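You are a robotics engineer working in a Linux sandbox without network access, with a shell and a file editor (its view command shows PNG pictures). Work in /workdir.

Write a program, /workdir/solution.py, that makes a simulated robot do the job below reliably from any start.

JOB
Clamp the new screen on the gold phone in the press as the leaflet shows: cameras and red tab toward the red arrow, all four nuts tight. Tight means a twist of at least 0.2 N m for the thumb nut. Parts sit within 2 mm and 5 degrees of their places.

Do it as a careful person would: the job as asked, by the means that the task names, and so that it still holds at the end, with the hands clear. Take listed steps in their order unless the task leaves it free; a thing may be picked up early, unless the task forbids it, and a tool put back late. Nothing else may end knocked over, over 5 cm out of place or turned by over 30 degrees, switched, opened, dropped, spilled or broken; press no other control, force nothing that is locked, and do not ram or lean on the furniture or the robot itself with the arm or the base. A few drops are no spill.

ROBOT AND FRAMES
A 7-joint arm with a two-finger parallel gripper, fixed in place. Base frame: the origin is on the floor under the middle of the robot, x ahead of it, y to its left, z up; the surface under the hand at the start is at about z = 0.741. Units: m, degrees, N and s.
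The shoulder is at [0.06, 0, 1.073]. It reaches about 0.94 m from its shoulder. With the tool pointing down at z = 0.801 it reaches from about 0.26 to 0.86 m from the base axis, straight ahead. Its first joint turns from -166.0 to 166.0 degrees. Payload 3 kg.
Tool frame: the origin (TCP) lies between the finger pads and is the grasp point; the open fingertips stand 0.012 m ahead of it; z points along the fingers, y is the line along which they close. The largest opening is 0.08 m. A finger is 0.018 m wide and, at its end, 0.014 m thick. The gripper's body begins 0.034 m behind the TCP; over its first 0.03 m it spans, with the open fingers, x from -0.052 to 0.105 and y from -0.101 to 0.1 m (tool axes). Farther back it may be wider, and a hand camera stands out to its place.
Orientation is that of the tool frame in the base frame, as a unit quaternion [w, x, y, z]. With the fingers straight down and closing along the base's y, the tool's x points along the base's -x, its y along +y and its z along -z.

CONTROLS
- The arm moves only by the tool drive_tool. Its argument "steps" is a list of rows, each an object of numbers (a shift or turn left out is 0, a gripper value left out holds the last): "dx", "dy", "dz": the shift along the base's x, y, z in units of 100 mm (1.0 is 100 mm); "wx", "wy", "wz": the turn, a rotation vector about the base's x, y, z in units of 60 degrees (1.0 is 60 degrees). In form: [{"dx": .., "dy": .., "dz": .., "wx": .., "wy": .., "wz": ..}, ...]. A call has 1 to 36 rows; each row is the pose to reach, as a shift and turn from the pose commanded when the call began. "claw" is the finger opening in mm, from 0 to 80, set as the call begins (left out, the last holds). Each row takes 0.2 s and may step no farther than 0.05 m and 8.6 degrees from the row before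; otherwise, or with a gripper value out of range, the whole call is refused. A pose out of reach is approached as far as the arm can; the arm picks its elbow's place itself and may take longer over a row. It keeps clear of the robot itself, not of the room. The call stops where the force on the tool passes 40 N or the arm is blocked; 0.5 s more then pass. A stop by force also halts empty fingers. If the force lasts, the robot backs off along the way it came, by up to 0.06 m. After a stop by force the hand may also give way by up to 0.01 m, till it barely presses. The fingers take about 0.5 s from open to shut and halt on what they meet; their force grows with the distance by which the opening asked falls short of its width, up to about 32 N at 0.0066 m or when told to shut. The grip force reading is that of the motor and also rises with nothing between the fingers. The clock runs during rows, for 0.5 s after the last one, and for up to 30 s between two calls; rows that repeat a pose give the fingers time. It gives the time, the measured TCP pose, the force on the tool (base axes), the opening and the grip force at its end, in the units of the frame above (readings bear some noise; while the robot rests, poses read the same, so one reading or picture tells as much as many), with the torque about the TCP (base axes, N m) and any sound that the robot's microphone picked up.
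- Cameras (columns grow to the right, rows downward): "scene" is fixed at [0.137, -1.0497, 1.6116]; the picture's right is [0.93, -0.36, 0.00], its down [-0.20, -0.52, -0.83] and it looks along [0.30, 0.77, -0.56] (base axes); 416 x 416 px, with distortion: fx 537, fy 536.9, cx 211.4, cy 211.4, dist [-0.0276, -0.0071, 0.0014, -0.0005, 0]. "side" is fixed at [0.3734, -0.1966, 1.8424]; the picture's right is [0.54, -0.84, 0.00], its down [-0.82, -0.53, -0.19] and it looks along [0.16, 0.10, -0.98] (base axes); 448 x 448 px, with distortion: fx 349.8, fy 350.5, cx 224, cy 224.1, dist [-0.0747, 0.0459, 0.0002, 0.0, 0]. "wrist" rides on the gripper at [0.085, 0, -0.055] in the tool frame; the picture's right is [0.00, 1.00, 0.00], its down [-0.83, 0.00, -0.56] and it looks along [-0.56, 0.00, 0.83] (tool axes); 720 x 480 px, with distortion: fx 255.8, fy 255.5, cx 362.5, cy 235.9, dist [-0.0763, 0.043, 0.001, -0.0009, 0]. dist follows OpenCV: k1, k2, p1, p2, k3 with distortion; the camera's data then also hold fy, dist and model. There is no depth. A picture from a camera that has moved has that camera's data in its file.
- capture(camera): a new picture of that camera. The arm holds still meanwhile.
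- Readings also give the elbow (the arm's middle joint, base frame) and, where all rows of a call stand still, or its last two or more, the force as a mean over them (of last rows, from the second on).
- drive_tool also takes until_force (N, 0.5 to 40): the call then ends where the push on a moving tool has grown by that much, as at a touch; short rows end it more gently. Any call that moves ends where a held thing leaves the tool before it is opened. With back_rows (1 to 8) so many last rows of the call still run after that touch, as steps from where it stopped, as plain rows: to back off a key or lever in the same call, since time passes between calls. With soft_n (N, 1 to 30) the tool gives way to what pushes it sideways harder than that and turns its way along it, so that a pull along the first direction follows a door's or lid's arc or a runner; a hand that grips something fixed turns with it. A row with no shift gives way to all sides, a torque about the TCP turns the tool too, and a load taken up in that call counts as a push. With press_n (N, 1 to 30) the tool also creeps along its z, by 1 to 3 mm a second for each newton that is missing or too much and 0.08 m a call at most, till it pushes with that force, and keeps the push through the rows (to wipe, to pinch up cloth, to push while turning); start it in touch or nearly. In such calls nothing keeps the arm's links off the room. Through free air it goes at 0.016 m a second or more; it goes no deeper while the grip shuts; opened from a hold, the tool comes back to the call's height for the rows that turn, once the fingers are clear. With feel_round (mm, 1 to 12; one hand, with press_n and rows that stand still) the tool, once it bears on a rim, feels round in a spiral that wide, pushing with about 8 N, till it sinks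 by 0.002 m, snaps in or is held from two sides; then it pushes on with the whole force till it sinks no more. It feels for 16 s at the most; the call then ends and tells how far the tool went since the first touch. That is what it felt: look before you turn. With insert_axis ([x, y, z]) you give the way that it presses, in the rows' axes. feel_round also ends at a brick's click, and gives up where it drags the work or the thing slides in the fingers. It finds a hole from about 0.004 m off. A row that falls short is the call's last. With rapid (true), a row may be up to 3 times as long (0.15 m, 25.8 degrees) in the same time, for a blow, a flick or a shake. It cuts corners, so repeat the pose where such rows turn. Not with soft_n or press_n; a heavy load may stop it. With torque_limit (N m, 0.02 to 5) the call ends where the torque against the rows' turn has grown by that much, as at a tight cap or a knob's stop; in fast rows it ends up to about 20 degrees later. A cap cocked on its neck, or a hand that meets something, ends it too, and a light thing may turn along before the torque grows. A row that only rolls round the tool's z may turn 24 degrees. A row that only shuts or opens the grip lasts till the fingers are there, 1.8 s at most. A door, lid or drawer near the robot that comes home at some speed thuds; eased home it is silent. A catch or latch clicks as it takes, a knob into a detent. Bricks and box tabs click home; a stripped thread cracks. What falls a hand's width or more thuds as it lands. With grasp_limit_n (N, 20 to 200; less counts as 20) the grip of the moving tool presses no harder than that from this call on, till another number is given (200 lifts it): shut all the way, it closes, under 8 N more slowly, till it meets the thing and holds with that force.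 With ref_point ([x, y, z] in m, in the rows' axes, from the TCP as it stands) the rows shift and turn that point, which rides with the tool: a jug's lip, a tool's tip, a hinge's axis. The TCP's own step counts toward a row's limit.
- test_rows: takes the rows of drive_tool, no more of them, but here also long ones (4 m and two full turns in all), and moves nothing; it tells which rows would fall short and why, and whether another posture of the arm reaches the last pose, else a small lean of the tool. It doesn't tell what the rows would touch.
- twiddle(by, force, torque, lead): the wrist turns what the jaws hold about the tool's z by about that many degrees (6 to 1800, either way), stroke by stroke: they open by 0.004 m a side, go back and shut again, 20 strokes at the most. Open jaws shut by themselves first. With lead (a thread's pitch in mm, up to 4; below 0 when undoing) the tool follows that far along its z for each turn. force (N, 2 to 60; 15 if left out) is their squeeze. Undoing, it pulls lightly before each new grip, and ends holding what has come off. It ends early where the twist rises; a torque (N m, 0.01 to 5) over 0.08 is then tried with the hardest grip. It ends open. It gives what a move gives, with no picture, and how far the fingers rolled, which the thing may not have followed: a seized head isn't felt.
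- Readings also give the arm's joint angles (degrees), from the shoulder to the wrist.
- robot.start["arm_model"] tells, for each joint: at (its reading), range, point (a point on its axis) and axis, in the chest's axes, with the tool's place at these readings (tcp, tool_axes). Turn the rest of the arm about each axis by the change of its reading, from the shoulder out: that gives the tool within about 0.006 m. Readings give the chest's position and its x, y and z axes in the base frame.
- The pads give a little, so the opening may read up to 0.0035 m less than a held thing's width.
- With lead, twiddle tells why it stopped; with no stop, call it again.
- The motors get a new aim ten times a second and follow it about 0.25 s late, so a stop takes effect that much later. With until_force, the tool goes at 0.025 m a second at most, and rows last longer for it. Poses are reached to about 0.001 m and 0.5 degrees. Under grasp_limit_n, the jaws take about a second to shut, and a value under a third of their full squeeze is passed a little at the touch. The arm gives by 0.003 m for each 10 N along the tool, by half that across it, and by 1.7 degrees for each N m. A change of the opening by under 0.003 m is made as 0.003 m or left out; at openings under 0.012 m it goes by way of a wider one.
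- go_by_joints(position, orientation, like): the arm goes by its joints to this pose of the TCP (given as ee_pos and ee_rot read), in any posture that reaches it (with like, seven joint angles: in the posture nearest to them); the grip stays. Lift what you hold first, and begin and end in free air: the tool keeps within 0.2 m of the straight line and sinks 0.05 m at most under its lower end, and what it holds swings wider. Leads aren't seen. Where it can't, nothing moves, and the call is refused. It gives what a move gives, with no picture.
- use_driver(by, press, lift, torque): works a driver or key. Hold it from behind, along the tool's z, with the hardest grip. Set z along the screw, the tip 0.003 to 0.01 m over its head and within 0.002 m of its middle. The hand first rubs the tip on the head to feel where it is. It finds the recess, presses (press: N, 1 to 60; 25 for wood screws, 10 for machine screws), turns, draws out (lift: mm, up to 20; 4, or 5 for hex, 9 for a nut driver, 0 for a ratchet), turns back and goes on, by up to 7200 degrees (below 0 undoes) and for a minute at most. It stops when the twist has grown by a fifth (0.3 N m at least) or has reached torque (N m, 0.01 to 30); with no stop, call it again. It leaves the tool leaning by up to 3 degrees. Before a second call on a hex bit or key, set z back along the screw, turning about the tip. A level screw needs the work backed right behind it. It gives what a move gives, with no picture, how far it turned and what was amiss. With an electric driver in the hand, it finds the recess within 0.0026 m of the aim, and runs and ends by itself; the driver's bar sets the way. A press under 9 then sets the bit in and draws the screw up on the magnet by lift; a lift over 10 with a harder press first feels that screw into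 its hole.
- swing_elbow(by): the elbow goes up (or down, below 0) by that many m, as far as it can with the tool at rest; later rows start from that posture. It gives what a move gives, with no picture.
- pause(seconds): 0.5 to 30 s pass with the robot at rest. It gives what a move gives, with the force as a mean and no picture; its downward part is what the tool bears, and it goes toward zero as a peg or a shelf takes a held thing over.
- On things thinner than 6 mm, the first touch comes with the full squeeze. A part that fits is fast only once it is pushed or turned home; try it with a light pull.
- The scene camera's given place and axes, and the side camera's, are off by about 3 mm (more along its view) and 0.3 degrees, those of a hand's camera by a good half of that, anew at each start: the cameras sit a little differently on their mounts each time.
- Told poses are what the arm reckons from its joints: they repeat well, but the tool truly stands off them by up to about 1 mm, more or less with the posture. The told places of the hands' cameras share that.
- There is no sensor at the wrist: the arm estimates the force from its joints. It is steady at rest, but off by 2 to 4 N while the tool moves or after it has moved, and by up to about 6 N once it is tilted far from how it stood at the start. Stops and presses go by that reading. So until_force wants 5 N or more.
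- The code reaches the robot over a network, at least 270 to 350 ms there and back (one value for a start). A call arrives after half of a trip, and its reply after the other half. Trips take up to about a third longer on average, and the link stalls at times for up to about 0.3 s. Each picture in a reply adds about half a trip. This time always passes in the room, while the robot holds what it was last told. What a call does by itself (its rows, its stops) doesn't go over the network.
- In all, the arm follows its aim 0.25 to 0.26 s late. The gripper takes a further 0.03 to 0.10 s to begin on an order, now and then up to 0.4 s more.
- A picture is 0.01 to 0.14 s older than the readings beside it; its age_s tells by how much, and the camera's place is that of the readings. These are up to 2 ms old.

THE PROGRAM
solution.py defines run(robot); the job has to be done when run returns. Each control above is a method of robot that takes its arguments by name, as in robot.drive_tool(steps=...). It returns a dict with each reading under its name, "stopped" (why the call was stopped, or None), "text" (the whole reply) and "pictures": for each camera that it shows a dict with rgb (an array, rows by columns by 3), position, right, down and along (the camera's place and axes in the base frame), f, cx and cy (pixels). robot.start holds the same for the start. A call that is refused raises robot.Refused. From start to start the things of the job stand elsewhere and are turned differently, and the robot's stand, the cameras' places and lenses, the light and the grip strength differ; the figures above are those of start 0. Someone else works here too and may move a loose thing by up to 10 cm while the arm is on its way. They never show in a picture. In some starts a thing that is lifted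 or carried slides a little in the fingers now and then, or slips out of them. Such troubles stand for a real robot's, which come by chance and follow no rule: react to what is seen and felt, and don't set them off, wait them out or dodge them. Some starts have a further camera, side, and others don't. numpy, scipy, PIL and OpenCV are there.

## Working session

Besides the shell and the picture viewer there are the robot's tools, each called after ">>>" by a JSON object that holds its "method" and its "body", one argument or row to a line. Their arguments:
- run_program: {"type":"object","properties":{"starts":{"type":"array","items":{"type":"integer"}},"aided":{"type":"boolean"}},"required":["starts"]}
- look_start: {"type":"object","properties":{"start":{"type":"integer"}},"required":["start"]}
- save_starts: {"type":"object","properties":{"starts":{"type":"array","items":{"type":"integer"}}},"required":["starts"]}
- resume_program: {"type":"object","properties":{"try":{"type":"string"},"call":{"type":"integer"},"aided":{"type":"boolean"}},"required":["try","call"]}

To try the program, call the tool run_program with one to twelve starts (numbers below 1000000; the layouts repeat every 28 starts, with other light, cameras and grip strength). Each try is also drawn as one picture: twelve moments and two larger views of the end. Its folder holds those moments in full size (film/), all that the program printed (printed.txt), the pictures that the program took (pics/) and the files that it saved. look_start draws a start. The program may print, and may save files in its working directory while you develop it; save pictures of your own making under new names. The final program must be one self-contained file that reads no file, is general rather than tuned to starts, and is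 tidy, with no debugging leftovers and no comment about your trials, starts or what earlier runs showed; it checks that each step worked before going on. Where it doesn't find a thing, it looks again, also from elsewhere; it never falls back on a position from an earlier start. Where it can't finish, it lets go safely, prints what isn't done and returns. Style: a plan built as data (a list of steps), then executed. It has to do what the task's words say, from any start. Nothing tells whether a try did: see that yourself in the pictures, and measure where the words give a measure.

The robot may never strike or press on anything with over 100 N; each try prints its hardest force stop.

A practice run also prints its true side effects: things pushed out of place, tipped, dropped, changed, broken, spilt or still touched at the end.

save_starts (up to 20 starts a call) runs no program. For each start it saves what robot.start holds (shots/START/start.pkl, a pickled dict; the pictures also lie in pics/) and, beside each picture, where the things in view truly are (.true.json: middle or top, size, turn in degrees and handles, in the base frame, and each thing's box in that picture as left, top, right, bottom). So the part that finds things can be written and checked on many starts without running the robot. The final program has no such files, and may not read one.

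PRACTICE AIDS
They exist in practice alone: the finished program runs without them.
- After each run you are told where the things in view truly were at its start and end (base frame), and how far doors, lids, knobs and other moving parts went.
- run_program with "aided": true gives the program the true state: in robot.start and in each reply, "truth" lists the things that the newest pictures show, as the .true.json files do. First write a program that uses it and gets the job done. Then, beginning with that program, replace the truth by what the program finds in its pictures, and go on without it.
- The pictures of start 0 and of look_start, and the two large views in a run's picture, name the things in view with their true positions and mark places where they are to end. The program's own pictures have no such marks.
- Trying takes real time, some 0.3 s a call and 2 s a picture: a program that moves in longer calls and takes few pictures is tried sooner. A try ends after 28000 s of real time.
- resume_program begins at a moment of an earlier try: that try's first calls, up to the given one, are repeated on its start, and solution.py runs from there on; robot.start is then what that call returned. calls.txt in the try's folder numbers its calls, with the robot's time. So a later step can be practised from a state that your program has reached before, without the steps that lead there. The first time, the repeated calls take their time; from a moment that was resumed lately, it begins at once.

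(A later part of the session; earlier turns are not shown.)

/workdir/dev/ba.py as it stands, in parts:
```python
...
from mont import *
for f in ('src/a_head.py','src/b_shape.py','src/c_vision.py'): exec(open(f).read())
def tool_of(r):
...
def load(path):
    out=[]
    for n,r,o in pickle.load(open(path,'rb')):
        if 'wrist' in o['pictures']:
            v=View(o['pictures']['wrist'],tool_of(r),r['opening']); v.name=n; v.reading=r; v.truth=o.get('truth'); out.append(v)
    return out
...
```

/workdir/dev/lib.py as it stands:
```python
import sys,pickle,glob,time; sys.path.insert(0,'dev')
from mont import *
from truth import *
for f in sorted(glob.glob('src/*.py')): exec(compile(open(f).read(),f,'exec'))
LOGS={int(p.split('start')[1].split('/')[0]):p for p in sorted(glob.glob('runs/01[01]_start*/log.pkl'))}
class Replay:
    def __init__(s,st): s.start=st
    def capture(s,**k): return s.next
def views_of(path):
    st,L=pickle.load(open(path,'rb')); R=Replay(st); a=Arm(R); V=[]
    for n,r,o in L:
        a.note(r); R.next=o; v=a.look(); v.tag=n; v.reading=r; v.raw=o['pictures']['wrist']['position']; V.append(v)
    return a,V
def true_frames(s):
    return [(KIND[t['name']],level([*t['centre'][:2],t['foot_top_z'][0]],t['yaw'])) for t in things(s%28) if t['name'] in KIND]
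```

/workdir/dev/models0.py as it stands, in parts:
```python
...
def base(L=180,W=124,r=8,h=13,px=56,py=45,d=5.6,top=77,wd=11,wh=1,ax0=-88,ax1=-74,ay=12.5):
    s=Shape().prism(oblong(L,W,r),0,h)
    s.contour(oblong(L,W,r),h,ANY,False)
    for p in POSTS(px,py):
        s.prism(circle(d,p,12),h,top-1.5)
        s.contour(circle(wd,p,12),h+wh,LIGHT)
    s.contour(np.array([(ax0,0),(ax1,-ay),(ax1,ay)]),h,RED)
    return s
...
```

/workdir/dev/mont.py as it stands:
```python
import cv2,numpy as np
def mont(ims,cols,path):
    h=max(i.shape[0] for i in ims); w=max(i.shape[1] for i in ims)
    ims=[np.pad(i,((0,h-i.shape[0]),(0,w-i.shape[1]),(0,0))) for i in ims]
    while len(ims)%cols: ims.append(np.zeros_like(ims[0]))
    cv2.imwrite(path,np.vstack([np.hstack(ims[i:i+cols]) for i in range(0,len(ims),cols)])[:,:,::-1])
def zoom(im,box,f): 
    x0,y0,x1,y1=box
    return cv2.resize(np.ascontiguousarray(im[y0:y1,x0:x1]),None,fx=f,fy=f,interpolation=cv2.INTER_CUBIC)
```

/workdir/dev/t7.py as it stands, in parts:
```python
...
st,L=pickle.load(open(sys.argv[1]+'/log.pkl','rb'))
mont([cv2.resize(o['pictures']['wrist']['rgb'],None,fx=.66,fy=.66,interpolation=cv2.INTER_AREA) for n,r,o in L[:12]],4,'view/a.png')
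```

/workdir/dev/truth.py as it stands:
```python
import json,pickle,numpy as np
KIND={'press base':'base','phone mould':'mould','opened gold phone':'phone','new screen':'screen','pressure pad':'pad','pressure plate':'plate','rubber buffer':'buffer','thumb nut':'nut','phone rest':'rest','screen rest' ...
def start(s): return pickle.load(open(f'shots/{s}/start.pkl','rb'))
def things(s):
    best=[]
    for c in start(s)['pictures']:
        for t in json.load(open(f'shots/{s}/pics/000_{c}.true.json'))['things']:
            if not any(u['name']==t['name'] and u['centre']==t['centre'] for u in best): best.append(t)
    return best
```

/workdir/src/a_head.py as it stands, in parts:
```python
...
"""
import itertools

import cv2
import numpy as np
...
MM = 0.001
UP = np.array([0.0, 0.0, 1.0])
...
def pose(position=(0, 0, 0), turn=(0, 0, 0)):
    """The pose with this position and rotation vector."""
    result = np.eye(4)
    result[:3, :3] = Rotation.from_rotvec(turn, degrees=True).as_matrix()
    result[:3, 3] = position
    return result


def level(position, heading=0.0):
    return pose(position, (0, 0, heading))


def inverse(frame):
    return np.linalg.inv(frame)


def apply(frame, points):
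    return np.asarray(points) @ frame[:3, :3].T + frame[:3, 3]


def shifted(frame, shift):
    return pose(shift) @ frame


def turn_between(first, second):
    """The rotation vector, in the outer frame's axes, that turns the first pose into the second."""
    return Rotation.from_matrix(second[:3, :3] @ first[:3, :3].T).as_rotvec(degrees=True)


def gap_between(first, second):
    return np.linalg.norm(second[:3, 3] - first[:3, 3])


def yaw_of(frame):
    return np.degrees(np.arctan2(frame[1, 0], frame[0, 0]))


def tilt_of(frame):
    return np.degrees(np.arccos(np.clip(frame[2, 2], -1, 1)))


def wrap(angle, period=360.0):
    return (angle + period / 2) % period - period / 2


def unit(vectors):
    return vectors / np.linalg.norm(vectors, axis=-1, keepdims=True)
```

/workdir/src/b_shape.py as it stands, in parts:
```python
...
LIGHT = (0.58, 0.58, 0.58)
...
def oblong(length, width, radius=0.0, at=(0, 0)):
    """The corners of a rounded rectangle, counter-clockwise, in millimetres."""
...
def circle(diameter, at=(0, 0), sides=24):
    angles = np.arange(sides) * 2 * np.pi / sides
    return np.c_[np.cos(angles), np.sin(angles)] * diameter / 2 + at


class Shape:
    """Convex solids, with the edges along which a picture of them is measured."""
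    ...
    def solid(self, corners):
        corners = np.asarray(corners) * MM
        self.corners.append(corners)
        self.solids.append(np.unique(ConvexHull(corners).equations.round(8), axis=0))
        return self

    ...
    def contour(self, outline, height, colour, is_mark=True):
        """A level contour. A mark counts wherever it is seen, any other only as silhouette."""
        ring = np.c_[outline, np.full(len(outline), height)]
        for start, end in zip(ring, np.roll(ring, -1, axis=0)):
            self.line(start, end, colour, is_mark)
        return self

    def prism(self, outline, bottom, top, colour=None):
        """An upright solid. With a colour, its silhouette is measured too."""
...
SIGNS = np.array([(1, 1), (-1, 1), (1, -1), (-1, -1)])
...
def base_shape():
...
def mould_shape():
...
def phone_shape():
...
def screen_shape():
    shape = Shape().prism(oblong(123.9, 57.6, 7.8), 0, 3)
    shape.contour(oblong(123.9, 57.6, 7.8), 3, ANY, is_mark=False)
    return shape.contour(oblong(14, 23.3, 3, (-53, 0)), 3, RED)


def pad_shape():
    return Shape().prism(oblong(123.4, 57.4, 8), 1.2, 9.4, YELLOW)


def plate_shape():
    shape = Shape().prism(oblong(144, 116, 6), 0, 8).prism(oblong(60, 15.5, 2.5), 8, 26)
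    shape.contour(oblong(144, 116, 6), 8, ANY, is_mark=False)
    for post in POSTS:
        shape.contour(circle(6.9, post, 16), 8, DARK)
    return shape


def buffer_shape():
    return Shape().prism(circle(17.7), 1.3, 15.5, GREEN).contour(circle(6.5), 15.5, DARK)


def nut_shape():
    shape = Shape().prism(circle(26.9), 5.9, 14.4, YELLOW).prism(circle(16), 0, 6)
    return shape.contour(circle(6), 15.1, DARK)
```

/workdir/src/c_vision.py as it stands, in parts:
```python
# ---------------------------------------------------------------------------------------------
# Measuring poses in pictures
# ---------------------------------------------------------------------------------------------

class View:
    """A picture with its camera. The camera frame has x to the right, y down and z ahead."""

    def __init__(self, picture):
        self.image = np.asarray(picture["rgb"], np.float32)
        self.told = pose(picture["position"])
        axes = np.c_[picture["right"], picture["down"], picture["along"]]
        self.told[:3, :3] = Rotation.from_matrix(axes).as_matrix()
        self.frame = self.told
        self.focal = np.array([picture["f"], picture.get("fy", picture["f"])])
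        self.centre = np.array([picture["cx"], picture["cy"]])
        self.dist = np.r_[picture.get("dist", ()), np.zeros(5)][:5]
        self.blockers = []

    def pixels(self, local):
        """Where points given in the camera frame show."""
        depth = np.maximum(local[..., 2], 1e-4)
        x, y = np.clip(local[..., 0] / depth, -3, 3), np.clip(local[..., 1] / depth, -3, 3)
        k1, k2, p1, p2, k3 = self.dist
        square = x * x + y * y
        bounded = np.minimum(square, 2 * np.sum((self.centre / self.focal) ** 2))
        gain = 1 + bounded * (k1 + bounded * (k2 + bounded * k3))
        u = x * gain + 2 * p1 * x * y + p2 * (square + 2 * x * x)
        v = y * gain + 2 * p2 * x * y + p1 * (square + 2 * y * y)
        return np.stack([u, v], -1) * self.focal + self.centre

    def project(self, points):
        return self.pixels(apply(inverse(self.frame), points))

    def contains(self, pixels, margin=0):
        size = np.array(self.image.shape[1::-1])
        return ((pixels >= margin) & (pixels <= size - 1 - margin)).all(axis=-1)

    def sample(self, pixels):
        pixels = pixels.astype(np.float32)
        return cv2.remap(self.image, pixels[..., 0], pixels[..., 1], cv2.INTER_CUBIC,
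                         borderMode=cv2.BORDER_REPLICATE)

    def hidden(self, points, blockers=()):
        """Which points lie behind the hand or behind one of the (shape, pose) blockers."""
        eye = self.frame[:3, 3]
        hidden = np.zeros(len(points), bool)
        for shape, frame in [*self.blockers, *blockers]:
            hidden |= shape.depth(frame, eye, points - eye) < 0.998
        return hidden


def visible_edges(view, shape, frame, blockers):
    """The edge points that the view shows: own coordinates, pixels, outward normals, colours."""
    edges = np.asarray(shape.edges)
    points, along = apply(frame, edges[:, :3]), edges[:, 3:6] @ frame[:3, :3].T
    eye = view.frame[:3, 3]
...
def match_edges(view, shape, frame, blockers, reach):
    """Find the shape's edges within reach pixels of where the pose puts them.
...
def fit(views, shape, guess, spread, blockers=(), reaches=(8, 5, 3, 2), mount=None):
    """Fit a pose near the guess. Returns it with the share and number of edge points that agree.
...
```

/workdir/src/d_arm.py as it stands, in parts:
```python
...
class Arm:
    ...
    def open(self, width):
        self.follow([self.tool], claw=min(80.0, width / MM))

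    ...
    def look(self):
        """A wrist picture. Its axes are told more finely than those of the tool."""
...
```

```bash
cd /workdir && python3 - <<'E'
s=open('src/a_head.py').read()
s=s.replace("import itertools\n","import itertools\nfrom dataclasses import dataclass\n")
open('src/a_head.py','w').write(s)
s=open('src/b_shape.py').read()
s=s.rstrip('\n')+'''


def leaflet_shape(width, lean, height=270):
    """The wedge under the leaning leaflet; x runs from its foot away from the robot."""
    back = height * np.tan(np.radians(lean))
    return Shape().solid([(x, y, z) for y in (-width / 2, width / 2) for x, z in
                          ((0, 0), (back, height), (back + 40, height), (back + 40, 0))])


@dataclass(frozen=True, eq=False)
class Kind:
    """What a part looks like and how it is handled. The lengths are in millimetres."""
    name: str
    shape: Shape
    period: int             # the turn after which it is the same again; 0 for round parts
    hues: tuple             # of the patch by which it is spotted; empty for a dark patch
    patch: tuple            # that patch's length, width and height over the underside
    red_mark: tuple = ()
    grips: tuple = ()       # (x, y, z, heading, width), the better ones first
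    force: int = 200        # the limit of the grip force
    seat: float = 0         # the height of its underside in the press
    hover: float = 20       # how far over the seat it is lined up


def grips_along(height, width, *offsets):
    return tuple((x, 0, height, 0, width) for x in (0, *offsets, *np.negative(offsets)))


def grips_round(height, width):
    return tuple((0, 0, height, heading, width) for heading in range(0, 180, 15))


BRACKET_GRIPS = tuple((65.2 * x, 18.5 * y, 26, 90, 4.8) for x, y in SIGNS)

BASE = Kind("press base", base_shape(), 360, (), (180, 124, 15), red_mark=(-79, 0, 15))
MOULD = Kind("mould", mould_shape(), 180, (207, 240), (135, 69, 15),
             grips=grips_along(13.5, 44, 12, 26) + BRACKET_GRIPS, seat=15)
PHONE = Kind("phone", phone_shape(), 360, (85, 175), (114, 50, 7),
             grips=grips_along(10, 58.4, 12, 24), seat=25.3)
SCREEN = Kind("screen", screen_shape(), 360, (), (124, 58, 3), red_mark=(-53, 0, 3),
              grips=grips_along(11, 57.6, 12, 24), force=20, seat=33.3)
PAD = Kind("pad", pad_shape(), 180, (18, 36), (123, 57, 8),
           grips=grips_along(13.5, 57.4, 12, 24), force=20, seat=36)
PLATE = Kind("plate", plate_shape(), 180, (), (60, 18, 20),
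             grips=grips_along(22, 15.5, 10, 20) + ((0, 0, 22, 90, 60),), seat=46, hover=36)
BUFFER = Kind("buffer", buffer_shape(), 0, (105, 170), (20, 18, 10),
              grips=grips_round(15, 17.7), force=20, seat=54, hover=28)
NUT = Kind("nut", nut_shape(), 0, (35, 65), (28, 27, 11),
           grips=grips_round(15, 26.9), seat=76, hover=6)


'''
open('src/b_shape.py','w').write(s)
s=open('src/c_vision.py').read()
s=s.replace('''    def contains(self''','''    def rays(self, pixels):
        """The directions in which these pixels look."""
        plain = (np.reshape(pixels, (-1, 1, 2)) - self.centre) / self.focal
        local = cv2.undistortPoints(plain, np.eye(3), self.dist)[:, 0]
        return unit(np.c_[local, np.ones(len(local))]) @ self.frame[:3, :3].T

    def contains(self''')
s=s.replace('''        return hidden


def visible''','''        return hidden

    def shows(self, points, blockers=()):
        return self.contains(self.project(points), 4) & ~self.hidden(points, blockers)


def visible''')
s=s.rstrip('\n')+'''


# ---------------------------------------------------------------------------------------------
# Finding parts in pictures
# ---------------------------------------------------------------------------------------------

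def patches(view, hues):
    """The outlines of the patches with these hues, or of the dark ones, at several thresholds."""
    smooth = cv2.GaussianBlur(view.image / 255, (0, 0), 0.7)
    hue, saturation, value = cv2.split(cv2.cvtColor(smooth, cv2.COLOR_RGB2HSV))
    if hues:
        masks = [(hue > hues[0]) & (hue < hues[1]) & (saturation > least)
                 for least in (0.4, 0.25, 0.14)]
        masks = [ndimage.binary_closing(mask, iterations=2) for mask in masks]
    else:
        masks = [ndimage.binary_opening(value < share * np.median(value))
                 for share in (0.38, 0.48, 0.58, 0.7, 0.85)]
    for mask in masks:
        outlines, _ = cv2.findContours(mask.astype(np.uint8), cv2.RETR_LIST, cv2.CHAIN_APPROX_NONE)
        yield from (cv2.convexHull(outline) for outline in outlines if len(outline) > 16)


def guesses(view, kind, heights):
    """Level poses, at these heights, at which a patch of the kind's colour and size shows."""
    eye, found = view.frame[:3, 3], []
    for outline, height in itertools.product(patches(view, kind.hues), heights):
        rays = view.rays(outline)
        if rays[:, 2].max() > -0.4 or height > eye[2] - 0.06:
            continue
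        points = eye + rays * (height + kind.patch[2] * MM - eye[2]) / rays[:, 2:]
        middle, size, angle = cv2.minAreaRect((points[:, :2] / MM).astype(np.float32))
        excess = np.sort(size)[::-1] - kind.patch[:2]
        guess = level([*np.multiply(middle, MM), height], angle + 90 * (size[1] > size[0]))
        if (excess > -5 - 0.1 * np.array(kind.patch[:2])).all() and (excess < 22).all():
            if all(gap_between(guess, other) > 3 * MM for other in found):
                found.append(guess)
    return found


def marked(views, kind, frame):
    """Whether the red mark, if the kind has one, shows where this pose puts it."""
    if not kind.red_mark:
        return True
    mark = apply(frame, np.array([kind.red_mark]) * MM)
    colours = [view.sample(view.project(mark)[None])[0, 0] for view in views if view.shows(mark)[0]]
    return any(red > 1.12 * max(green, blue) + 8 for red, green, blue in colours)


def leeway(kind, shift, rise, tilt, turn):
    """The spread of a fit for this kind; a round part has no heading."""
    return [shift, shift, rise, tilt, tilt, turn if kind.period else 0.01]


def find(views, kind, heights, blockers):
    """Every place where a part of this kind shows in the views, as (share, pose), best first."""
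    found = []
    for view in views:
        for guess in guesses(view, kind, heights):
            middle = apply(guess, [[0, 0, kind.patch[2] * MM]])
            if view.hidden(middle, blockers + [(kind.shape, frame) for _, frame in found])[0]:
                continue
            options = []
            for start in [guess, guess @ level((0, 0, 0), 180)][:1 + (kind.period == 360)]:
                frame, share, _ = fit([view], kind.shape, start,
                                      leeway(kind, 10, 8 if kind.period else 1, 0.3, 10), blockers)
                if share > 0.4 and marked([view], kind, frame):
                    options.append((share, frame))
            if options:
                frame = max(options, key=lambda option: option[0])[1]
                near = sorted((other for other in views if other.shows(middle, blockers)[0]),
                              key=lambda other: gap_between(other.frame, frame))[:4]
                frame, share, count = fit(near, kind.shape, frame, leeway(kind, 5, 5, 1, 5),
                                          blockers, (5, 3, 2))
                if share > 0.5 and count > 30:
                    found.append((share, frame))
    return sorted(found, key=lambda item: -item[0])


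def tracked_points(first, second):
    """The places of the corners that can be followed from one view into the other."""
    before, after = (cv2.cvtColor(view.image.astype(np.uint8), cv2.COLOR_RGB2GRAY)
                     for view in (first, second))
    corners = cv2.goodFeaturesToTrack(before, 1200, 0.005, 4)
    if corners is None:
        return np.zeros((0, 3))
    ends, status, _ = cv2.calcOpticalFlowPyrLK(before, after, corners, None, winSize=(15, 15),
                                               maxLevel=4)
    rays, others = first.rays(corners), second.rays(ends)
    normals = np.cross(rays, others)
    baseline = second.frame[:3, 3] - first.frame[:3, 3]
    ranges = np.sum(np.cross(baseline, others) * normals, 1) / (np.sum(normals ** 2, 1) + 1e-12)
    points = first.frame[:3, 3] + ranges[:, None] * rays
    misses = np.linalg.norm(second.project(points) - ends[:, 0], axis=1)
    return points[(status[:, 0] > 0) & (misses < 0.8) & (ranges > 0.15) & (ranges < 0.8)]


def find_leaflet(first, second, base):
    """The leaflet behind the base as (shape, pose), or None: the best leaning plane of corners."""
    points = tracked_points(first, second) - base[:3, 3]
    points = points[(points[:, 2] > 0.015) & (points[:, 2] < 0.3)
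                    & (np.linalg.norm(points[:, :2], axis=1) < 0.5)]
    if len(points) < 40:
        return None
    trios = points[np.random.default_rng(0).integers(len(points), size=(600, 3))]
    normals = unit(np.cross(trios[:, 1] - trios[:, 0], trios[:, 2] - trios[:, 0]) + 1e-12)
    on_plane = np.abs(normals @ points.T - np.sum(normals * trios[:, 0], 1)[:, None]) < 4 * MM
    points = points[on_plane[np.argmax(on_plane.sum(axis=1) * (np.abs(normals[:, 2]) < 0.75))]]
    if len(points) < 40:
        return None
    normal = np.linalg.svd(points - points.mean(axis=0), full_matrices=False)[2][2]
    normal *= np.sign(normal @ points.mean(axis=0))
    facing = level((0, 0, 0), np.degrees(np.arctan2(normal[1], normal[0])))
    sides = np.sort(points @ facing[:3, 1])
    sides = max(np.split(sides, np.flatnonzero(np.diff(sides) > 0.06) + 1), key=len)
    foot = normal @ points.mean(axis=0) / np.hypot(*normal[:2])
    width = 420 + abs(420 - np.ptp(sides) / MM)
    frame = shifted(facing @ pose((foot, (sides[0] + sides[-1]) / 2, 0)), base[:3, 3])
    return leaflet_shape(width, np.degrees(np.arcsin(-normal[2]))), frame


'''
open('src/c_vision.py','w').write(s)
E
cat > dev/t9.py <<'E'
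exec(open('dev/lib.py').read())
LF={37:(.936,.005,-1),43:(.642,.763,45),34:(.661,.748,44),38:(.948,.192,1),40:(.64,.777,45),45:(.705,-.617,-45),47:(.892,.065,0),50:(.95,.15,-1),53:(.892,.121,0),54:(.946,.272,-1)}
K=dict(base=BASE,mould=MOULD,phone=PHONE,screen=SCREEN,pad=PAD,plate=PLATE,buffer=BUFFER,nut=NUT)
for s,p in LOGS.items():
    if len(sys.argv)>1 and str(s) not in sys.argv[1:]: continue
    a,V=views_of(p); t=time.time(); TF=true_frames(s)
    b0=find(V[:1],BASE,[.742],[])
    b=find(V[:7],BASE,[.742],[]); B=b[0][1]
    B,q,n=fit(V[9:],BASE.shape,B,[10,10,5,.02,.02,10],mount=[3,3,3,.3,.3,.3],reaches=(8,5,3,2,2)); M=inverse(V[9].told)@V[9].frame
    for v in V: v.frame=v.told@M
    lf=find_leaflet(V[7],V[8],B); c=lf[0].corners[0]
    print(s,'base1',['%.2f'%x[0] for x in b0],['%.2f'%x[0] for x in b],'cal %.2f z %.1f'%(q,B[2,3]*1e3),'leaf w %.0f back %.0f'%(np.ptp(c[:,1])*1e3,c[1,0]*1e3),(((inverse(level((*LF[s][:2],.742),LF[s][2]))@lf[1])[:2,3]*1e3).round(),round(yaw_of(lf[1])-LF[s][2],1)) if s in LF else '','t %.1f'%(time.time()-t))
    bl=[lf,(BASE.shape,B)]; out=''
    for k in list(K)[1:]:
        f=find(V[:7],K[k],[.742+.014*(k in('phone','screen'))],bl); out+=' '+k[:3]+':'
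        for q,F in f:
            d,G=min(((gap_between(F,G),G) for kk,G in TF if kk==k),key=lambda x:x[0])
            out+=' %.2f'%q+('(%.0f,%.0f%s)'%(np.linalg.norm((F-G)[:2,3])*1e3,(F-G)[2,3]*1e3,',%.0f'%wrap(yaw_of(F)-yaw_of(G),K[k].period) if K[k].period else '') if d<.01 else '!%s'%F[:3,3].round(2))
        if K[k].period and f: bl.append((K[k].shape,f[0][1]))
    print('   ',out,'t %.1f'%(time.time()-t))
E
python3 dev/t9.py
```

```text
37 base1 ['1.00'] ['0.96'] cal 0.97 z 741.2 leaf w 490 back 152 (array([-98., -27.]), np.float64(0.1)) t 1.0
     mou: 0.84(1,-1,-0) pho: 0.93(1,0,-1) scr: 0.94(1,-1,0) 0.94(1,-1,0) 0.90(1,-1,0) 0.89(1,-1,0) 0.86(1,-1,0) 0.86(1,-1,0) 0.83(1,-1,0) 0.83(1,-1,0) 0.73![ 0.62 -0.19  0.75] pad: 0.82(1,0,0) pla: 0.97(1,-1,-0) buf: 0.89(0,-1) 0.85(1,-1) 0.84(1,-0) 0.81(1,-0) nut: 0.73(1,-1) 0.71(2,-1) 0.66(1,-1) 0.66(1,-1) t 7.9
43 base1 ['0.98'] ['0.97', '0.97', '0.97', '0.97'] cal 0.98 z 741.8 leaf w 489 back 163 (array([-104.,   35.]), np.float64(1.4)) t 1.5
     mou: pho: 0.85(1,0,0) scr: 0.85(0,1,-0) pad: 0.93(1,2,1) pla: 0.62(1,3,1) 0.56![-0.29  0.53  0.75] 0.52![ 0.27 -0.05  0.75] buf: 0.93(1,1) 0.90(1,1) 0.90(1,-1) 0.87(0,2) nut: 0.68(0,-0) 0.67(0,-1) 0.66(1,-1) 0.65(0,-1) 0.62(0,1) t 6.0Traceback (most recent call last):
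  File "/workdir/dev/t9.py", line 11, in <module>
    lf=find_leaflet(V[7],V[8],B); c=lf[0].corners[0]
                                    ~~^^^
TypeError: 'NoneType' object is not subscriptable
```

```bash
cd /workdir && python3 - <<'E'
s=open('src/b_shape.py').read()
a=s.index('def leaflet_shape'); b=s.index('@dataclass')
s=s[:a]+'''def leaflet_shape():
    """The sheet, with the origin in the middle of its lower edge and z out of its face."""
    outline = oblong(420, 297, at=(0, 150))
    return Shape().prism(outline, -10, 0).contour(outline, 0, LIGHT)


'''+s[b:]
s=s.replace("BASE = Kind(","LEAFLET = leaflet_shape()\nBASE = Kind(")
open('src/b_shape.py','w').write(s)
s=open('src/c_vision.py').read()
s=s.replace("return any(red > 1.12 * max(green, blue) + 8 for red, green, blue in colours)","return any(red - green > 0.1 * red + 8 + 2 * abs(green - blue) for red, green, blue in colours)")
s=s.replace("""            if view.hidden(middle, blockers + [(kind.shape, frame) for _, frame in found])[0]:
                continue
""","""            if view.hidden(middle, blockers)[0] or any(
                    gap_between(guess, frame) < 0.6 * kind.patch[1] * MM for _, frame in found):
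                continue
""")
s=s.replace("""    ends, status, _ = cv2.calcOpticalFlowPyrLK(before, after, corners, None, winSize=(15, 15),
                                               maxLevel=4)
    rays, others = first.rays(corners), second.rays(ends)
""","""    rays = first.rays(corners)
    ends = second.project(first.frame[:3, 3] + 0.4 * rays).astype(np.float32)[:, None]
    ends, status, _ = cv2.calcOpticalFlowPyrLK(before, after, corners, ends, winSize=(13, 13),
                                               maxLevel=2, flags=cv2.OPTFLOW_USE_INITIAL_FLOW)
    others = second.rays(ends)
""")
a=s.index('def find_leaflet')
s=s[:a]+'''def find_leaflet(views, base):
    """The leaflet's pose, or None: its print gives its plane, its edges the place in that plane."""
    points = tracked_points(*views) - base[:3, 3]
    points = points[(points[:, 2] > 0.015) & (points[:, 2] < 0.3)
                    & (np.linalg.norm(points[:, :2], axis=1) < 0.5)]
    if len(points) < 40:
        return None
    trios = points[np.random.default_rng(0).integers(len(points), size=(600, 3))]
    normals = unit(np.cross(trios[:, 1] - trios[:, 0], trios[:, 2] - trios[:, 0]) + 1e-12)
    on_plane = np.abs(normals @ points.T - np.sum(normals * trios[:, 0], 1)[:, None]) < 4 * MM
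    points = points[on_plane[np.argmax(on_plane.sum(axis=1) * (np.abs(normals[:, 2]) < 0.75))]]
    middle = np.median(points, axis=0)
    normal = np.linalg.svd(points - points.mean(axis=0), full_matrices=False)[2][2]
    normal *= np.sign(normal[2])
    across = unit(np.cross(UP, normal))
    slope = np.cross(normal, across)
    sheet = pose(base[:3, 3] + middle - slope * middle[2] / max(slope[2], 0.1))
    sheet[:3, :3] = np.c_[across, slope, normal]
    sheet = sheet @ pose((0, 0, normal @ (points.mean(axis=0) - middle)))
    fits = [fit(views, LEAFLET, sheet @ pose((offset, 0, 0)), [15, 5, 4, 1, 1, 0.3])
            for offset in np.arange(-0.12, 0.121, 0.02)]
    sheet, share, _ = max(fits, key=lambda result: result[2])
    print('      leaflet', len(points), share, sorted(f[2] for f in fits)[-5:])
    return sheet if share > 0.4 else None


'''
open('src/c_vision.py','w').write(s)
s=open('dev/t9.py').read()
s=s.replace("lf=find_leaflet(V[7],V[8],B); c=lf[0].corners[0]","lf=(LEAFLET,find_leaflet(V[7:9],B))")
s=s.replace("""'leaf w %.0f back %.0f'%(np.ptp(c[:,1])*1e3,c[1,0]*1e3)""","""'leaf %.1f'%tilt_of(lf[1])""").replace("round(yaw_of(lf[1])-LF[s][2],1)","'%.1f'%(yaw_of(lf[1])+90-LF[s][2])").replace("@lf[1])[:2,3]*1e3).round()","@lf[1])[:3,3]*1e3).round().tolist()")
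open('dev/t9.py','w').write(s)
E
python3 dev/t9.py
```

```text
Traceback (most recent call last):
  File "/workdir/dev/t9.py", line 11, in <module>
    lf=(LEAFLET,find_leaflet(V[7:9],B))
                ~~~~~~~~~~~~^^^^^^^^^^
  File "src/c_vision.py", line 260, in find_leaflet
    points = tracked_points(*views) - base[:3, 3]
             ~~~~~~~~~~~~~~^^^^^^^^
  File "src/c_vision.py", line 247, in tracked_points
    ends, status, _ = cv2.calcOpticalFlowPyrLK(before, after, corners, ends, winSize=(13, 13),
                      ~~~~~~~~~~~~~~~~~~~~~~~~^^^^^^^^^^^^^^^^^^^^^^^^^^^^^^^^^^^^^^^^^^^^^^^^
cv2.error: OpenCV(4.12.0) :-1: error: (-5:Bad argument) in function 'calcOpticalFlowPyrLK'
> Overload resolution failed:
>  - Layout of the output array nextPts is incompatible with cv::Mat
>  - Expected Ptr<cv::UMat> for argument 'nextPts'
```

```bash
cd /workdir && sed -i 's/ends = second.project(first.frame\[:3, 3\] + 0.4 \* rays).astype(np.float32)\[:, None\]/ends = np.array(second.project(first.frame[:3, 3] + 0.4 * rays)[:, None], np.float32, order="C")/' src/c_vision.py && python3 dev/t9.py
```

```text
      leaflet 298 0.9312906220984215 [593, 601, 781, 791, 1003]
37 base1 ['1.00'] ['0.96'] cal 0.97 z 741.2 leaf 60.2 ([-98.0, 0.0, 3.0], '-0.7') t 2.5
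     mou: 0.84(1,-1,-0) pho: 0.93(1,0,-1) scr: 0.86(1,-1,0) pad: 0.82(1,0,0) pla: 0.96(1,-1,-0) buf: 0.89(0,-1) 0.85(1,-1) 0.84(1,-0) 0.81(1,-0) nut: 0.73(1,-1) 0.71(2,-1) 0.66(1,-1) 0.66(1,-1) t 8.7
      leaflet 200 0.9574266792809839 [658, 674, 773, 791, 1012]
43 base1 ['0.98'] ['0.97'] cal 0.98 z 741.8 leaf 61.3 ([-96.0, -0.0, 2.0], '0.3') t 1.7
     mou: pho: 0.85(1,0,0) scr: 0.85(0,1,-0) pad: 0.93(1,2,1) pla: 0.62(1,3,1) 0.56![-0.29  0.53  0.75] 0.52![ 0.27 -0.05  0.75] buf: 0.93(1,1) 0.90(1,1) 0.90(1,-1) 0.87(0,2) nut: 0.68(0,-0) 0.67(0,-1) 0.66(1,-1) 0.62(0,1) t 6.0
      leaflet 27 0.8140610545790934 [434, 451, 457, 879, 880]
34 base1 ['0.84'] ['0.62'] cal 0.56 z 743.7 leaf 60.7 ([-98.0, -3.0, 4.0], '-1.7') t 1.8
     mou: pho: scr: pad: pla: 0.65(3,-3,1) buf: 0.55(5,-6) nut: t 8.9
      leaflet 317 0.8903345724907064 [662, 662, 701, 732, 958]
38 base1 [] ['0.78'] cal 1.00 z 741.8 leaf 61.1 ([-96.0, -1.0, 1.0], '0.3') t 2.7
     mou: pho: 0.92(0,0,-0) scr: 0.99(1,-0,0) pad: 1.00(1,-0,-0) pla: 0.99(0,-1,-0) 0.51![0.16 0.26 0.75] buf: 0.99(1,0) 0.98(1,-0) 0.98(1,0) 0.97(1,0) nut: 0.83(1,-1) 0.80(0,-0) 0.79(2,-1) 0.77(1,-1) t 9.1
      leaflet 248 0.9829706717123936 [634, 642, 649, 1039, 1039]
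40 base1 [] ['0.98'] cal 0.96 z 741.5 leaf 61.3 ([-96.0, 0.0, 3.0], '-0.5') t 2.0
     mou: pho: scr: 0.99(0,0,0) pad: 0.97(1,-0,-0) pla: 0.95(1,2,0) 0.52![-0.11  0.33  0.74] buf: 0.96(0,1) 0.96(0,-0) 0.93(1,0) 0.91(1,-1) nut: 0.74(1,-0) 0.73(1,-1) 0.72(1,-1) 0.69(1,-1) t 6.1
      leaflet 301 0.896358543417367 [618, 628, 777, 787, 960]
41 base1 ['0.93'] ['0.88'] cal 0.98 z 740.6 leaf 61.2  t 1.8
     mou: 0.80(2,-1,0) pho: 0.92(1,0,1) scr: 0.99(2,-0,0) pad: 0.81(4,-2,0) pla: 0.89(2,-0,-0) buf: 0.94(1,-0) 0.86(2,1) 0.81(1,-0) 0.78(2,0) nut: 0.75(1,-1) 0.69(2,-1) 0.68(2,-1) 0.63(1,-0) t 6.4
      leaflet 170 0.9686379928315412 [646, 664, 818, 882, 1081]
44 base1 [] ['0.98'] cal 0.97 z 740.4 leaf 61.2  t 2.0
     mou: pho: scr: 0.98(0,-1,-0) pad: 0.96(0,-1,1) pla: 0.93(1,-1,-0) 0.93(1,-1,-0) buf: 0.91(0,-1) 0.89(1,-1) 0.79(0,-1) 0.79(1,0) nut: 0.79(0,-2) 0.77(0,-1) 0.74(0,-2) 0.66(1,-2) t 6.0
      leaflet 304 0.9062792877225867 [626, 636, 782, 789, 967]
45 base1 ['0.93'] ['0.95'] cal 0.99 z 740.9 leaf 60.6 ([-96.0, -2.0, 2.0], '0.7') t 1.7
     mou: 0.83(1,0,-0) pho: scr: 0.99(1,-1,0) pad: 0.94(1,-0,0) pla: 0.94(1,1,0) buf: 0.93(0,-1) 0.87(1,-1) 0.86(0,0) 0.83(0,-0) 0.55![1.05 0.2  0.74] nut: 0.76(1,-1) 0.73(1,-1) 0.71(1,-1) 0.69(0,-1) t 6.1
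      leaflet 450 0.8280961182994455 [591, 604, 632, 760, 896]
47 base1 [] ['0.74'] cal 0.98 z 741.0 leaf 60.4 ([-97.0, -2.0, 2.0], '0.9') t 1.7
     mou: 0.86(0,-0,0) pho: 0.96(0,-1,-0) scr: 0.96(0,-1,0) pad: 0.90(1,1,-0) pla: 0.97(1,-1,0) buf: 0.90(0,0) 0.84(1,-0) 0.81(1,-2) 0.80(1,0) nut: 0.72(1,-0) 0.71(2,-0) 0.71(1,-0) 0.67(1,-1) t 6.2
      leaflet 276 0.8997188378631678 [660, 660, 789, 818, 960]
50 base1 [] ['0.80'] cal 0.97 z 740.7 leaf 61.4 ([-96.0, 1.0, 1.0], '0.2') t 1.6
     mou: pho: 0.90(1,-1,0) scr: 0.99(0,0,0) pad: 0.94(1,-2,0) pla: 0.96(1,-1,0) buf: 0.94(1,-0) 0.93(1,-1) 0.92(1,-1) 0.90(1,0) nut: 0.77(1,-2) 0.73(0,-1) 0.70(1,-2) 0.69(1,-1) t 6.1
      leaflet 416 0.8071297989031079 [616, 621, 747, 833, 883]
53 base1 [] ['0.98'] cal 0.96 z 741.1 leaf 61.2 ([-96.0, 3.0, 1.0], '0.1') t 1.7
     mou: 0.70(2,-2,1) pho: 0.76(2,-4,0) scr: 0.84(2,-1,-0) pad: 0.93(2,-2,0) pla: 0.92(2,-0,0) buf: 0.94(1,-1) 0.87(0,-1) 0.82(0,-2) 0.80(0,-2) nut: 0.81(1,-0) 0.77(0,-1) 0.71(1,-0) 0.70(0,-1) t 6.7
      leaflet 116 0.9681349578256795 [470, 477, 567, 1026, 1033]
54 base1 [] ['0.75'] cal 0.98 z 741.5 leaf 60.9 ([-97.0, 0.0, 2.0], '-0.2') t 2.7
     mou: pho: scr: 0.97(1,-1,0) pad: 0.82(1,-1,-1) pla: 0.99(1,-1,0) 0.53![0.14 0.59 0.74] buf: 0.89(1,-0) 0.86(1,-3) 0.85(1,-0) 0.80(1,-1) nut: 0.70(1,-2) 0.66(1,-2) 0.61(1,-3) 0.60(1,-3) t 8.7
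```

```bash
cd /workdir && cat > dev/t10.py <<'E'
exec(open('dev/lib.py').read())
ims=[]
for s,i,k in ((34,2,PHONE),(34,5,MOULD),(34,11,BASE),(43,6,MOULD),(44,1,PHONE),(54,6,MOULD)):
    a,V=views_of(LOGS[s]); v=V[i]; im=v.image.astype(np.uint8).copy()
    for o in patches(v,k.hues): cv2.polylines(im,[o],True,(255,0,255),1)
    g=guesses(v,k,[.742+.014*(k is PHONE)]); print(s,[(G[:3,3].round(3),round(yaw_of(G)),round(fit([v],k.shape,G,leeway(k,10,8,.3,10))[1],2)) for G in g])
    ims.append(im)
mont(ims,3,'view/a.png')
a,V=views_of(LOGS[34]); print([(v.tag,((v.raw-v.told[:3,3])*1e3).round(1).tolist()) for v in V])
E
python3 dev/t10.py
```

```text
34 []
34 [(array([0.31 , 0.686, 0.742]), 141, np.float64(0.03))]
34 [(array([0.592, 0.567, 0.742]), 135, np.float64(0.75))]
43 [(array([0.286, 0.707, 0.742]), 125, 0.0)]
44 []
54 []
[('start', [0.1, -0.3, -0.0]), ('near', [0.0, -1.2, 0.2]), ('near', [-0.3, -0.0, -0.1]), ('near', [-0.2, 0.3, -0.0]), ('far', [0.1, -0.2, -0.3]), ('far', [0.3, -0.8, -0.0]), ('far', [0.7, -0.7, -0.0]), ('leaf', [0.1, -0.4, -0.4]), ('leaf', [0.3, -0.3, -0.2]), ('cal', [-0.1, 0.2, -0.2]), ('cal', [0.2, 0.5, -0.5]), ('cal', [0.1, -0.8, -0.1]), ('cal', [-0.2, -0.7, -0.1]), ('cal', [1.0, -0.9, 0.1])]
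```

View /workdir/view/a.png

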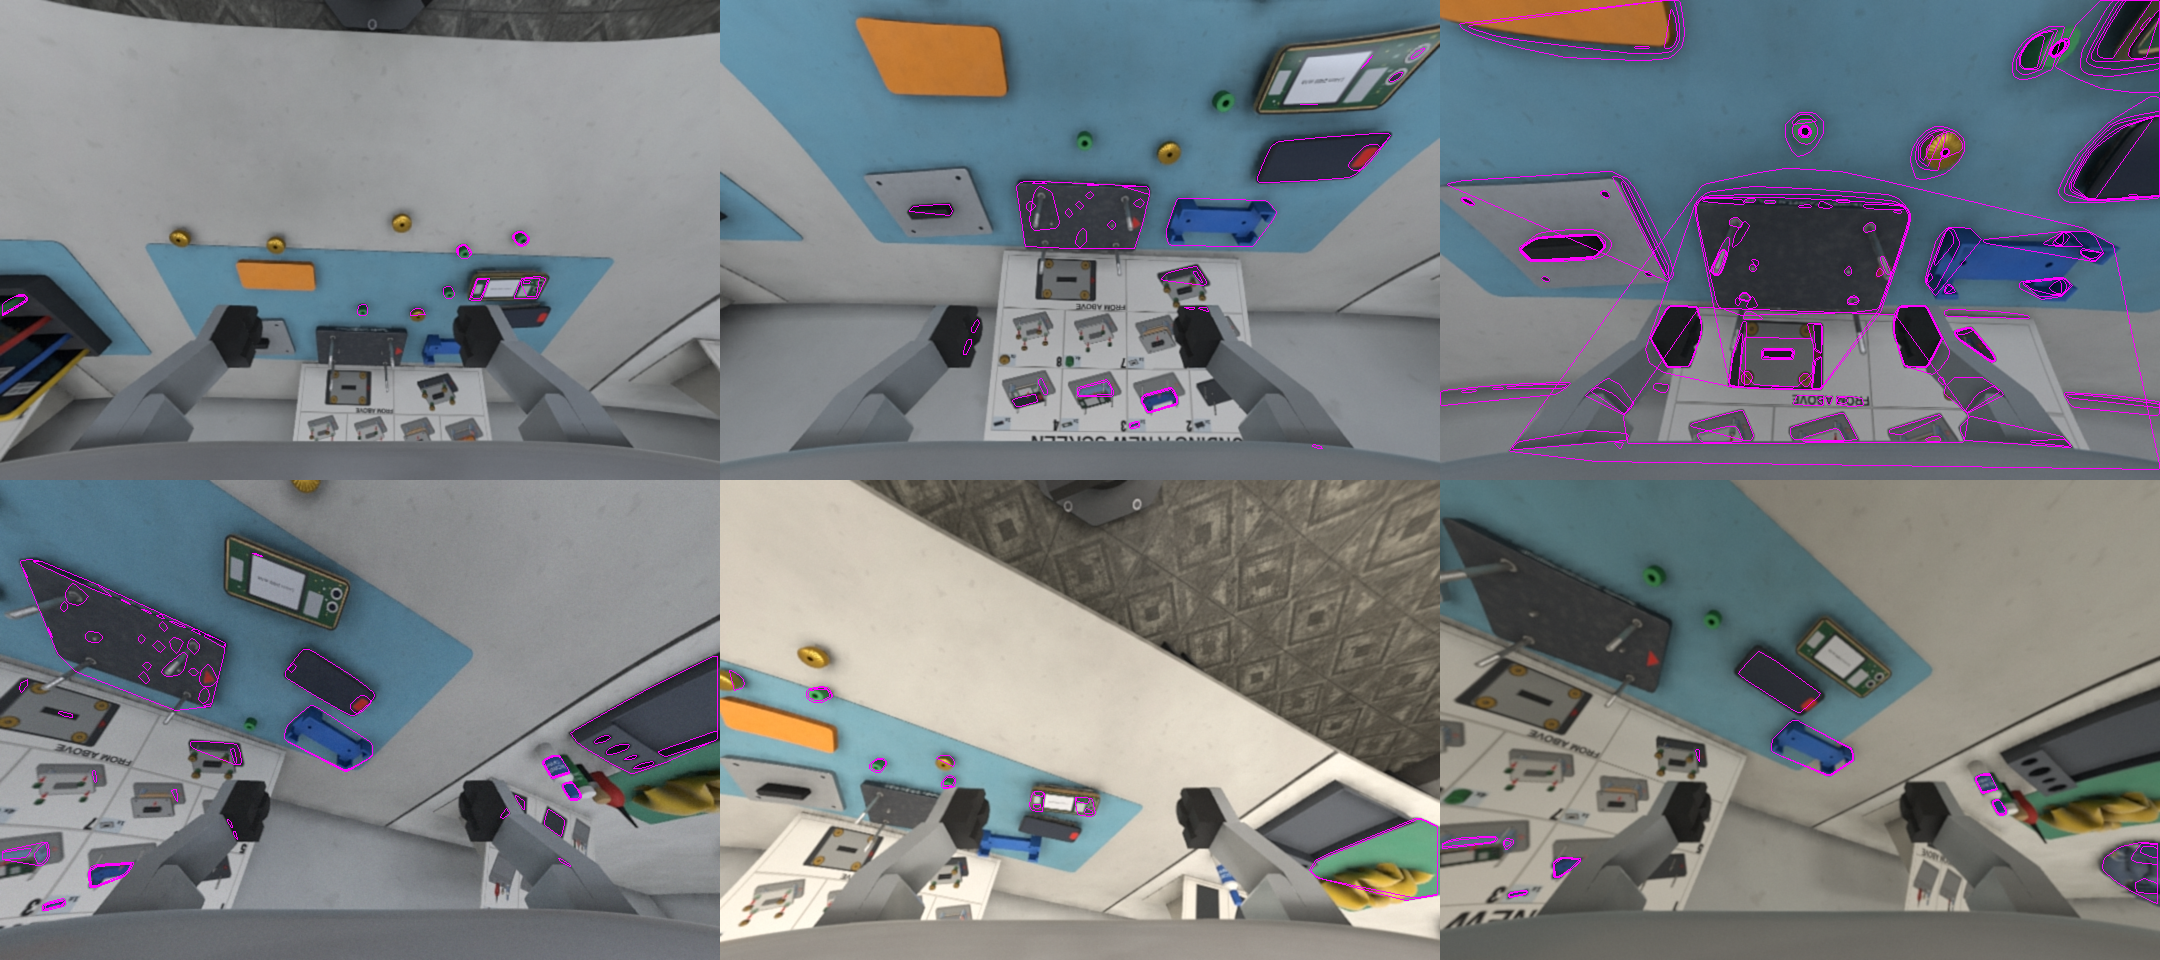

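```bash
cd /workdir && cat > dev/t11.py <<'E'
exec(open('dev/lib.py').read())
for s,p in LOGS.items():
    st,L=pickle.load(open(p,'rb')); w=st['pictures']['wrist']; a,V=views_of(p)
    o=np.array([v.raw-apply(v.blockers[0][1],[.085,0,-.055]) for v in V])*1e3
    print(s,w['model'],w['f'],w['fy'],w['cx'],w['cy'],w['dist'],w['rgb'].shape,o.mean(0).round(2),o.std(0).round(2))
for s in range(28):
    d=start(s)['pictures']; print(s,[(c,d[c]['model']) for c in d if d[c]['model']!='radial'],end=' ')
E
python3 dev/t11.py; cat runs/011_start34/pics/*wrist.json | head -30 | tr -d '\n '
```

```text
37 radial 255.8 255.5 362.5 235.9 [-0.0763  0.043   0.001  -0.0009  0.    ] (480, 720, 3) [ 1.11 -0.04  0.03] [0.19 0.3  0.32]
43 radial 255.8 255.5 362.5 235.9 [-0.0763  0.043   0.001  -0.0009  0.    ] (480, 720, 3) [0.84 0.6  0.14] [0.28 0.18 0.25]
34 radial 255.8 255.5 362.5 235.9 [-0.0763  0.043   0.001  -0.0009  0.    ] (480, 720, 3) [ 0.74 -0.32  0.24] [0.26 0.26 0.16]
38 radial 255.8 255.5 362.5 235.9 [-0.0763  0.043   0.001  -0.0009  0.    ] (480, 720, 3) [-0.7   0.64  0.11] [0.2  0.21 0.14]
40 radial 255.8 255.5 362.5 235.9 [-0.0763  0.043   0.001  -0.0009  0.    ] (480, 720, 3) [-0.98 -0.15  0.2 ] [0.24 0.27 0.3 ]
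41 radial 255.8 255.5 362.5 235.9 [-0.0763  0.043   0.001  -0.0009  0.    ] (480, 720, 3) [ 0.74 -0.76  0.  ] [0.17 0.26 0.18]
44 radial 255.8 255.5 362.5 235.9 [-0.0763  0.043   0.001  -0.0009  0.    ] (480, 720, 3) [0.1  0.96 0.11] [0.23 0.28 0.18]
45 radial 255.8 255.5 362.5 235.9 [-0.0763  0.043   0.001  -0.0009  0.    ] (480, 720, 3) [ 0.36 -0.58  0.1 ] [0.22 0.15 0.12]
47 radial 255.8 255.5 362.5 235.9 [-0.0763  0.043   0.001  -0.0009  0.    ] (480, 720, 3) [1.08 0.24 0.11] [0.17 0.21 0.14]
50 radial 255.8 255.5 362.5 235.9 [-0.0763  0.043   0.001  -0.0009  0.    ] (480, 720, 3) [-1.14 -0.61  0.01] [0.19 0.28 0.19]
53 radial 255.8 255.5 362.5 235.9 [-0.0763  0.043   0.001  -0.0009  0.    ] (480, 720, 3) [-0.82  0.72  0.14] [0.22 0.26 0.13]
54 radial 255.8 255.5 362.5 235.9 [-0.0763  0.043   0.001  -0.0009  0.    ] (480, 720, 3) [-0.46  0.64  0.09] [0.23 0.25 0.17]
0 [] 1 [] 2 [] 3 [] 4 [] 5 [] 6 [] 7 [] 8 [] 9 [] 10 [] 11 [] 12 [] 13 [] 14 [] 15 [] 16 [] 17 [] 18 [] 19 [] 20 [] 21 [] 22 [] 23 [] 24 [] 25 [] 26 [] 27 [] {"position":[0.3231,0.2632,1.1242],"right":[-0.0009,1.0,0.0017],"down":[0.8268,-0.0003,0.5625],"along":[0.5624,0.0019,-0.8268],"f":255.8,"cx":362.5,"cy":235.9,"fy":255.5,"dist":[-0.0763,0.043,0.001,-0.0009,0],"model":"radial","age_s":0.035}{"position":[0.3232,0.263,1.1242],"right":[0.0,1.0,0.0019],"down":[0.8269,-0.0011,0.5622],"along":[0.5622,0.0015,-0.8269],"f":255.8,"cx":362.5,"cy":235.9,"fy":255.5,"dist":[-0.0763,0.043,0.001,-0.0009,0],"model":"radial","age_s":0.032}{"position":[0.1488,0.2707,1.056],"right":[-0.9497,0.3132,0.0003],"down":[0.2594,0.7861,0.561],"along":[0.1755,0.5329,-0.8278],"f":255.8,"cx":362.5,"cy":235.9,"fy":255.5,"dist":[-0.0763,0.043,0.001,-0.0009,0],"model":"radial","age_s":0.027}{"position":[0.2553,0.2074,1.0548],"right":[-0.736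,0.677,0.0022],"down":[0.5598,0.6068,0.5643],"along":[0.3807,0.4165,-0.8256],"f":255.8,"cx":362.5,"cy":235.9,"fy":255.5,"dist":[-0.0763,0.043,0.001,-0.0009,0],"model":"radial","age_s":0.049}{"position":[0.3244,0.1065,1.0549],"right":[-0.3741,0.9274,0.006],"down":[0.7683,0.3063,0.5621],"along":[0.5194,0.2149,-0.827],"f":255.8,"cx":362.5,"cy":235.9,"fy":255.5,"dist":[-0.0763,0.043,0.001,-0.0009,0],"model":"radial","age_s":0.044}{"position":[0.5383,0.2236,1.0401],"right":[-0.4219,0.9066,-0.0022],"down":[0.6504,0.3043,0.696],"along":[0.6317,0.2923,-0.718],"f":255.8,"cx":362.5,"cy":235.9,"fy":255.5,"dist":[-0.0763,0.043,0.001,-0.0009,0],"model":"radial","age_s":0.047}{"position":[0.4199,0.3849,1.0391],"right":[-0.7308,0.6826,-0.0009],"down":[0.4872,0.5226,0.6997],"along":[0.4781,0.5109,-0.7144],"f":255.8,"cx":362.5,"cy":235.9,"fy":255.5,"dist":[-0.0763,0.043,0.001,-0.0009,0],"model":"radial","age_s":0.044}{"position":[0.2499,0.4907,1.0398],"right":[-0.9345,0.3559,-0.0],"down":[0.2556,0.671,0.6961],"along":[0.2478,0.6505,-0.718],"f":255.8,"cx":362.5,"cy":235.9,"fy":255.5,"dist":[-0.0763,0.043,0.001,-0.0009,0],"model":"radial","age_s":0.042}{"position":[0.3729,0.3636,0.9967],"right":[-0.764,0.6453,0.0013],"down":[0.2273,0.2672,0.9365],"along":[0.6039,0.7156,-0.3508],"f":255.8,"cx":362.5,"cy":235.9,"fy":255.5,"dist":[-0.0763,0.043,0.001,-0.0009,0],"model":"radial","age_s":0.033}{"position":[0.4028,0.3351,0.9966],"right":[-0.7043,0.7099,0.0063],"down":[0.2566,0.2462,0.9346],"along":[0.6619,0.66,-0.3557],"f":255.8,"cx":362.5,"cy":235.9,"fy":255.5,"dist":[-0.0763,0.043,0.001,-0.0009,0],"model":"radial","age_s":0.036}{"position":[0.4665,0.5584,0.9403],"right":[0.5456,0.838,-0.0023],"down":[0.6928,-0.4495,0.5638],"along":[0.4715,-0.3092,-0.8259],"f":255.8,"cx":362.5,"cy":235.9,"fy":255.5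,"dist":[-0.0763,0.043,0.001,-0.0009,0],"model":"radial","age_s":0.024}{"position":[0.4548,0.5647,0.9076],"right":[0.5415,0.8406,-0.0],"down":[0.4936,-0.3179,0.8095],"along":[0.6805,-0.4384,-0.5871],"f":255.8,"cx":362.5,"cy":235.9,"fy":255.5,"dist":[-0.0763,0.043,0.001,-0.0009,0],"model":"radial","age_s":0.05}{"position":[0.4802,0.4498,0.9403],"right":[-0.7295,0.684,-0.0],"down":[0.5649,0.6025,0.5637],"along":[0.3856,0.4112,-0.8259],"f":255.8,"cx":362.5,"cy":235.9,"fy":255.5,"dist":[-0.0763,0.043,0.001,-0.0009,0],"model":"radial","age_s":0.029}{"position":[0.4965,0.4675,0.9656],"right":[-0.7294,0.6841,0.0022],"down":[0.6635,0.7068,0.2453],"along":[0.1662,0.1804,-0.9695],"f":255.8,"cx":362.5,"cy":235.9,"fy":255.5,"dist":[-0.0763,0.043,0.001,-0.0009,0],"model":"radial","age_s":0.041}{"position":[0.5892,0.4437,0.9409],"right":[-0.797,-0.604,0.0022],"down":[-0.4986,0.6599,0.5621],"along":[-0.3409,0.4469,-0.8271],"f":255.8,"cx":362.5,"cy":235.9,"fy":255.5,"dist":[-0.0763,0.043,0.001,-0.0009,0],"model":"radial","age_s":0.043}
```

```bash
cd /workdir && cat >> dev/lib.py <<'E'
def draw(v,shape,F,blockers=(),z=-450,pad=15):
    l,p,n,w=match_edges(v,shape,F,blockers,2); q=v.project(apply(F,l))
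    x0,y0=np.maximum(q.min(0)-pad,0).astype(int); x1,y1=(q.max(0)+pad).astype(int)
    if z<0: z=-z/max(x1-x0,(y1-y0)*1.3)
    im=zoom(np.clip(v.image,0,255).astype(np.uint8),(x0,y0,x1,y1),z)
    for a,b,ww in zip(q,p,w):
        g=ww>0 and np.linalg.norm(a-b)<.8; a=((a-(x0,y0)+.5)*z-.5)
        cv2.circle(im,tuple((a*16).astype(int)),16,(255,0,255) if g else (255,255,0),-1,cv2.LINE_AA,4)
    return im
E
cat > dev/t10.py <<'E'
exec(open('dev/lib.py').read())
a,V=views_of(LOGS[34]); B=[F for k,F in true_frames(34) if k=='base'][0]
for v in V:
    if v.shows(B[None,:3,3])[0]:
        F,q,n=fit([v],BASE.shape,B,[20,20,10,3,3,5],reaches=(12,8,5,3,2)); print(v.tag,((F-B)[:3,3]*1e3).round(1),round(tilt_of(F),1),round(q,2))
ims=[draw(v,BASE.shape,B) for v in V[9:]]
F,q,n=fit(V[9:],BASE.shape,B,[10,10,5,.02,.02,10],mount=[3,3,3,.3,.3,.3],reaches=(12,8,5,3,2,2)); M=inverse(V[9].told)@V[9].frame; print(q,M[:3,3],turn_between(np.eye(4),M))
F,q,n=fit(V[9:],BASE.shape,B,[10,10,5,.02,.02,10],mount=[5,5,5,2,2,2],reaches=(20,12,8,5,3,2,2)); M=inverse(V[9].told)@V[9].frame; print(q,M[:3,3],turn_between(np.eye(4),M))
mont(ims,5,'view/a.png')
E
python3 dev/t10.py
```

```text
start [ 0.8  0.4 -0.7] 3.1 0.92
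near [ 2.3 -1.  -1.8] 0.4 0.96
far [  1.  -12.    9.3] 2.3 0.81
far [2.2 0.4 1.3] 4.4 0.74
far [-1.6 -0.5  3.2] 2.8 0.84
leaf [ 2.8 -0.6 -1.1] 1.3 0.94
leaf [ 2.3 -0.3 -1. ] 1.5 0.93
cal [-1.4 -1.8 -0.3] 0.4 1.0
cal [-1.1  0.2  3.6] 3.1 0.59
cal [4.3 1.  0.2] 2.4 0.67
cal [ 1.7 -1.5 -0.5] 0.3 0.99
cal [ 2.   1.7 -0.7] 0.1 0.99
0.9657198824681684 [ 0.00237353 -0.00039459 -0.00028141] [-0.14908329 -0.01950431  0.00852533]
0.9657869012707723 [ 0.00240879 -0.00044466 -0.0002563 ] [-0.1572003  -0.02845478  0.01317777]
```

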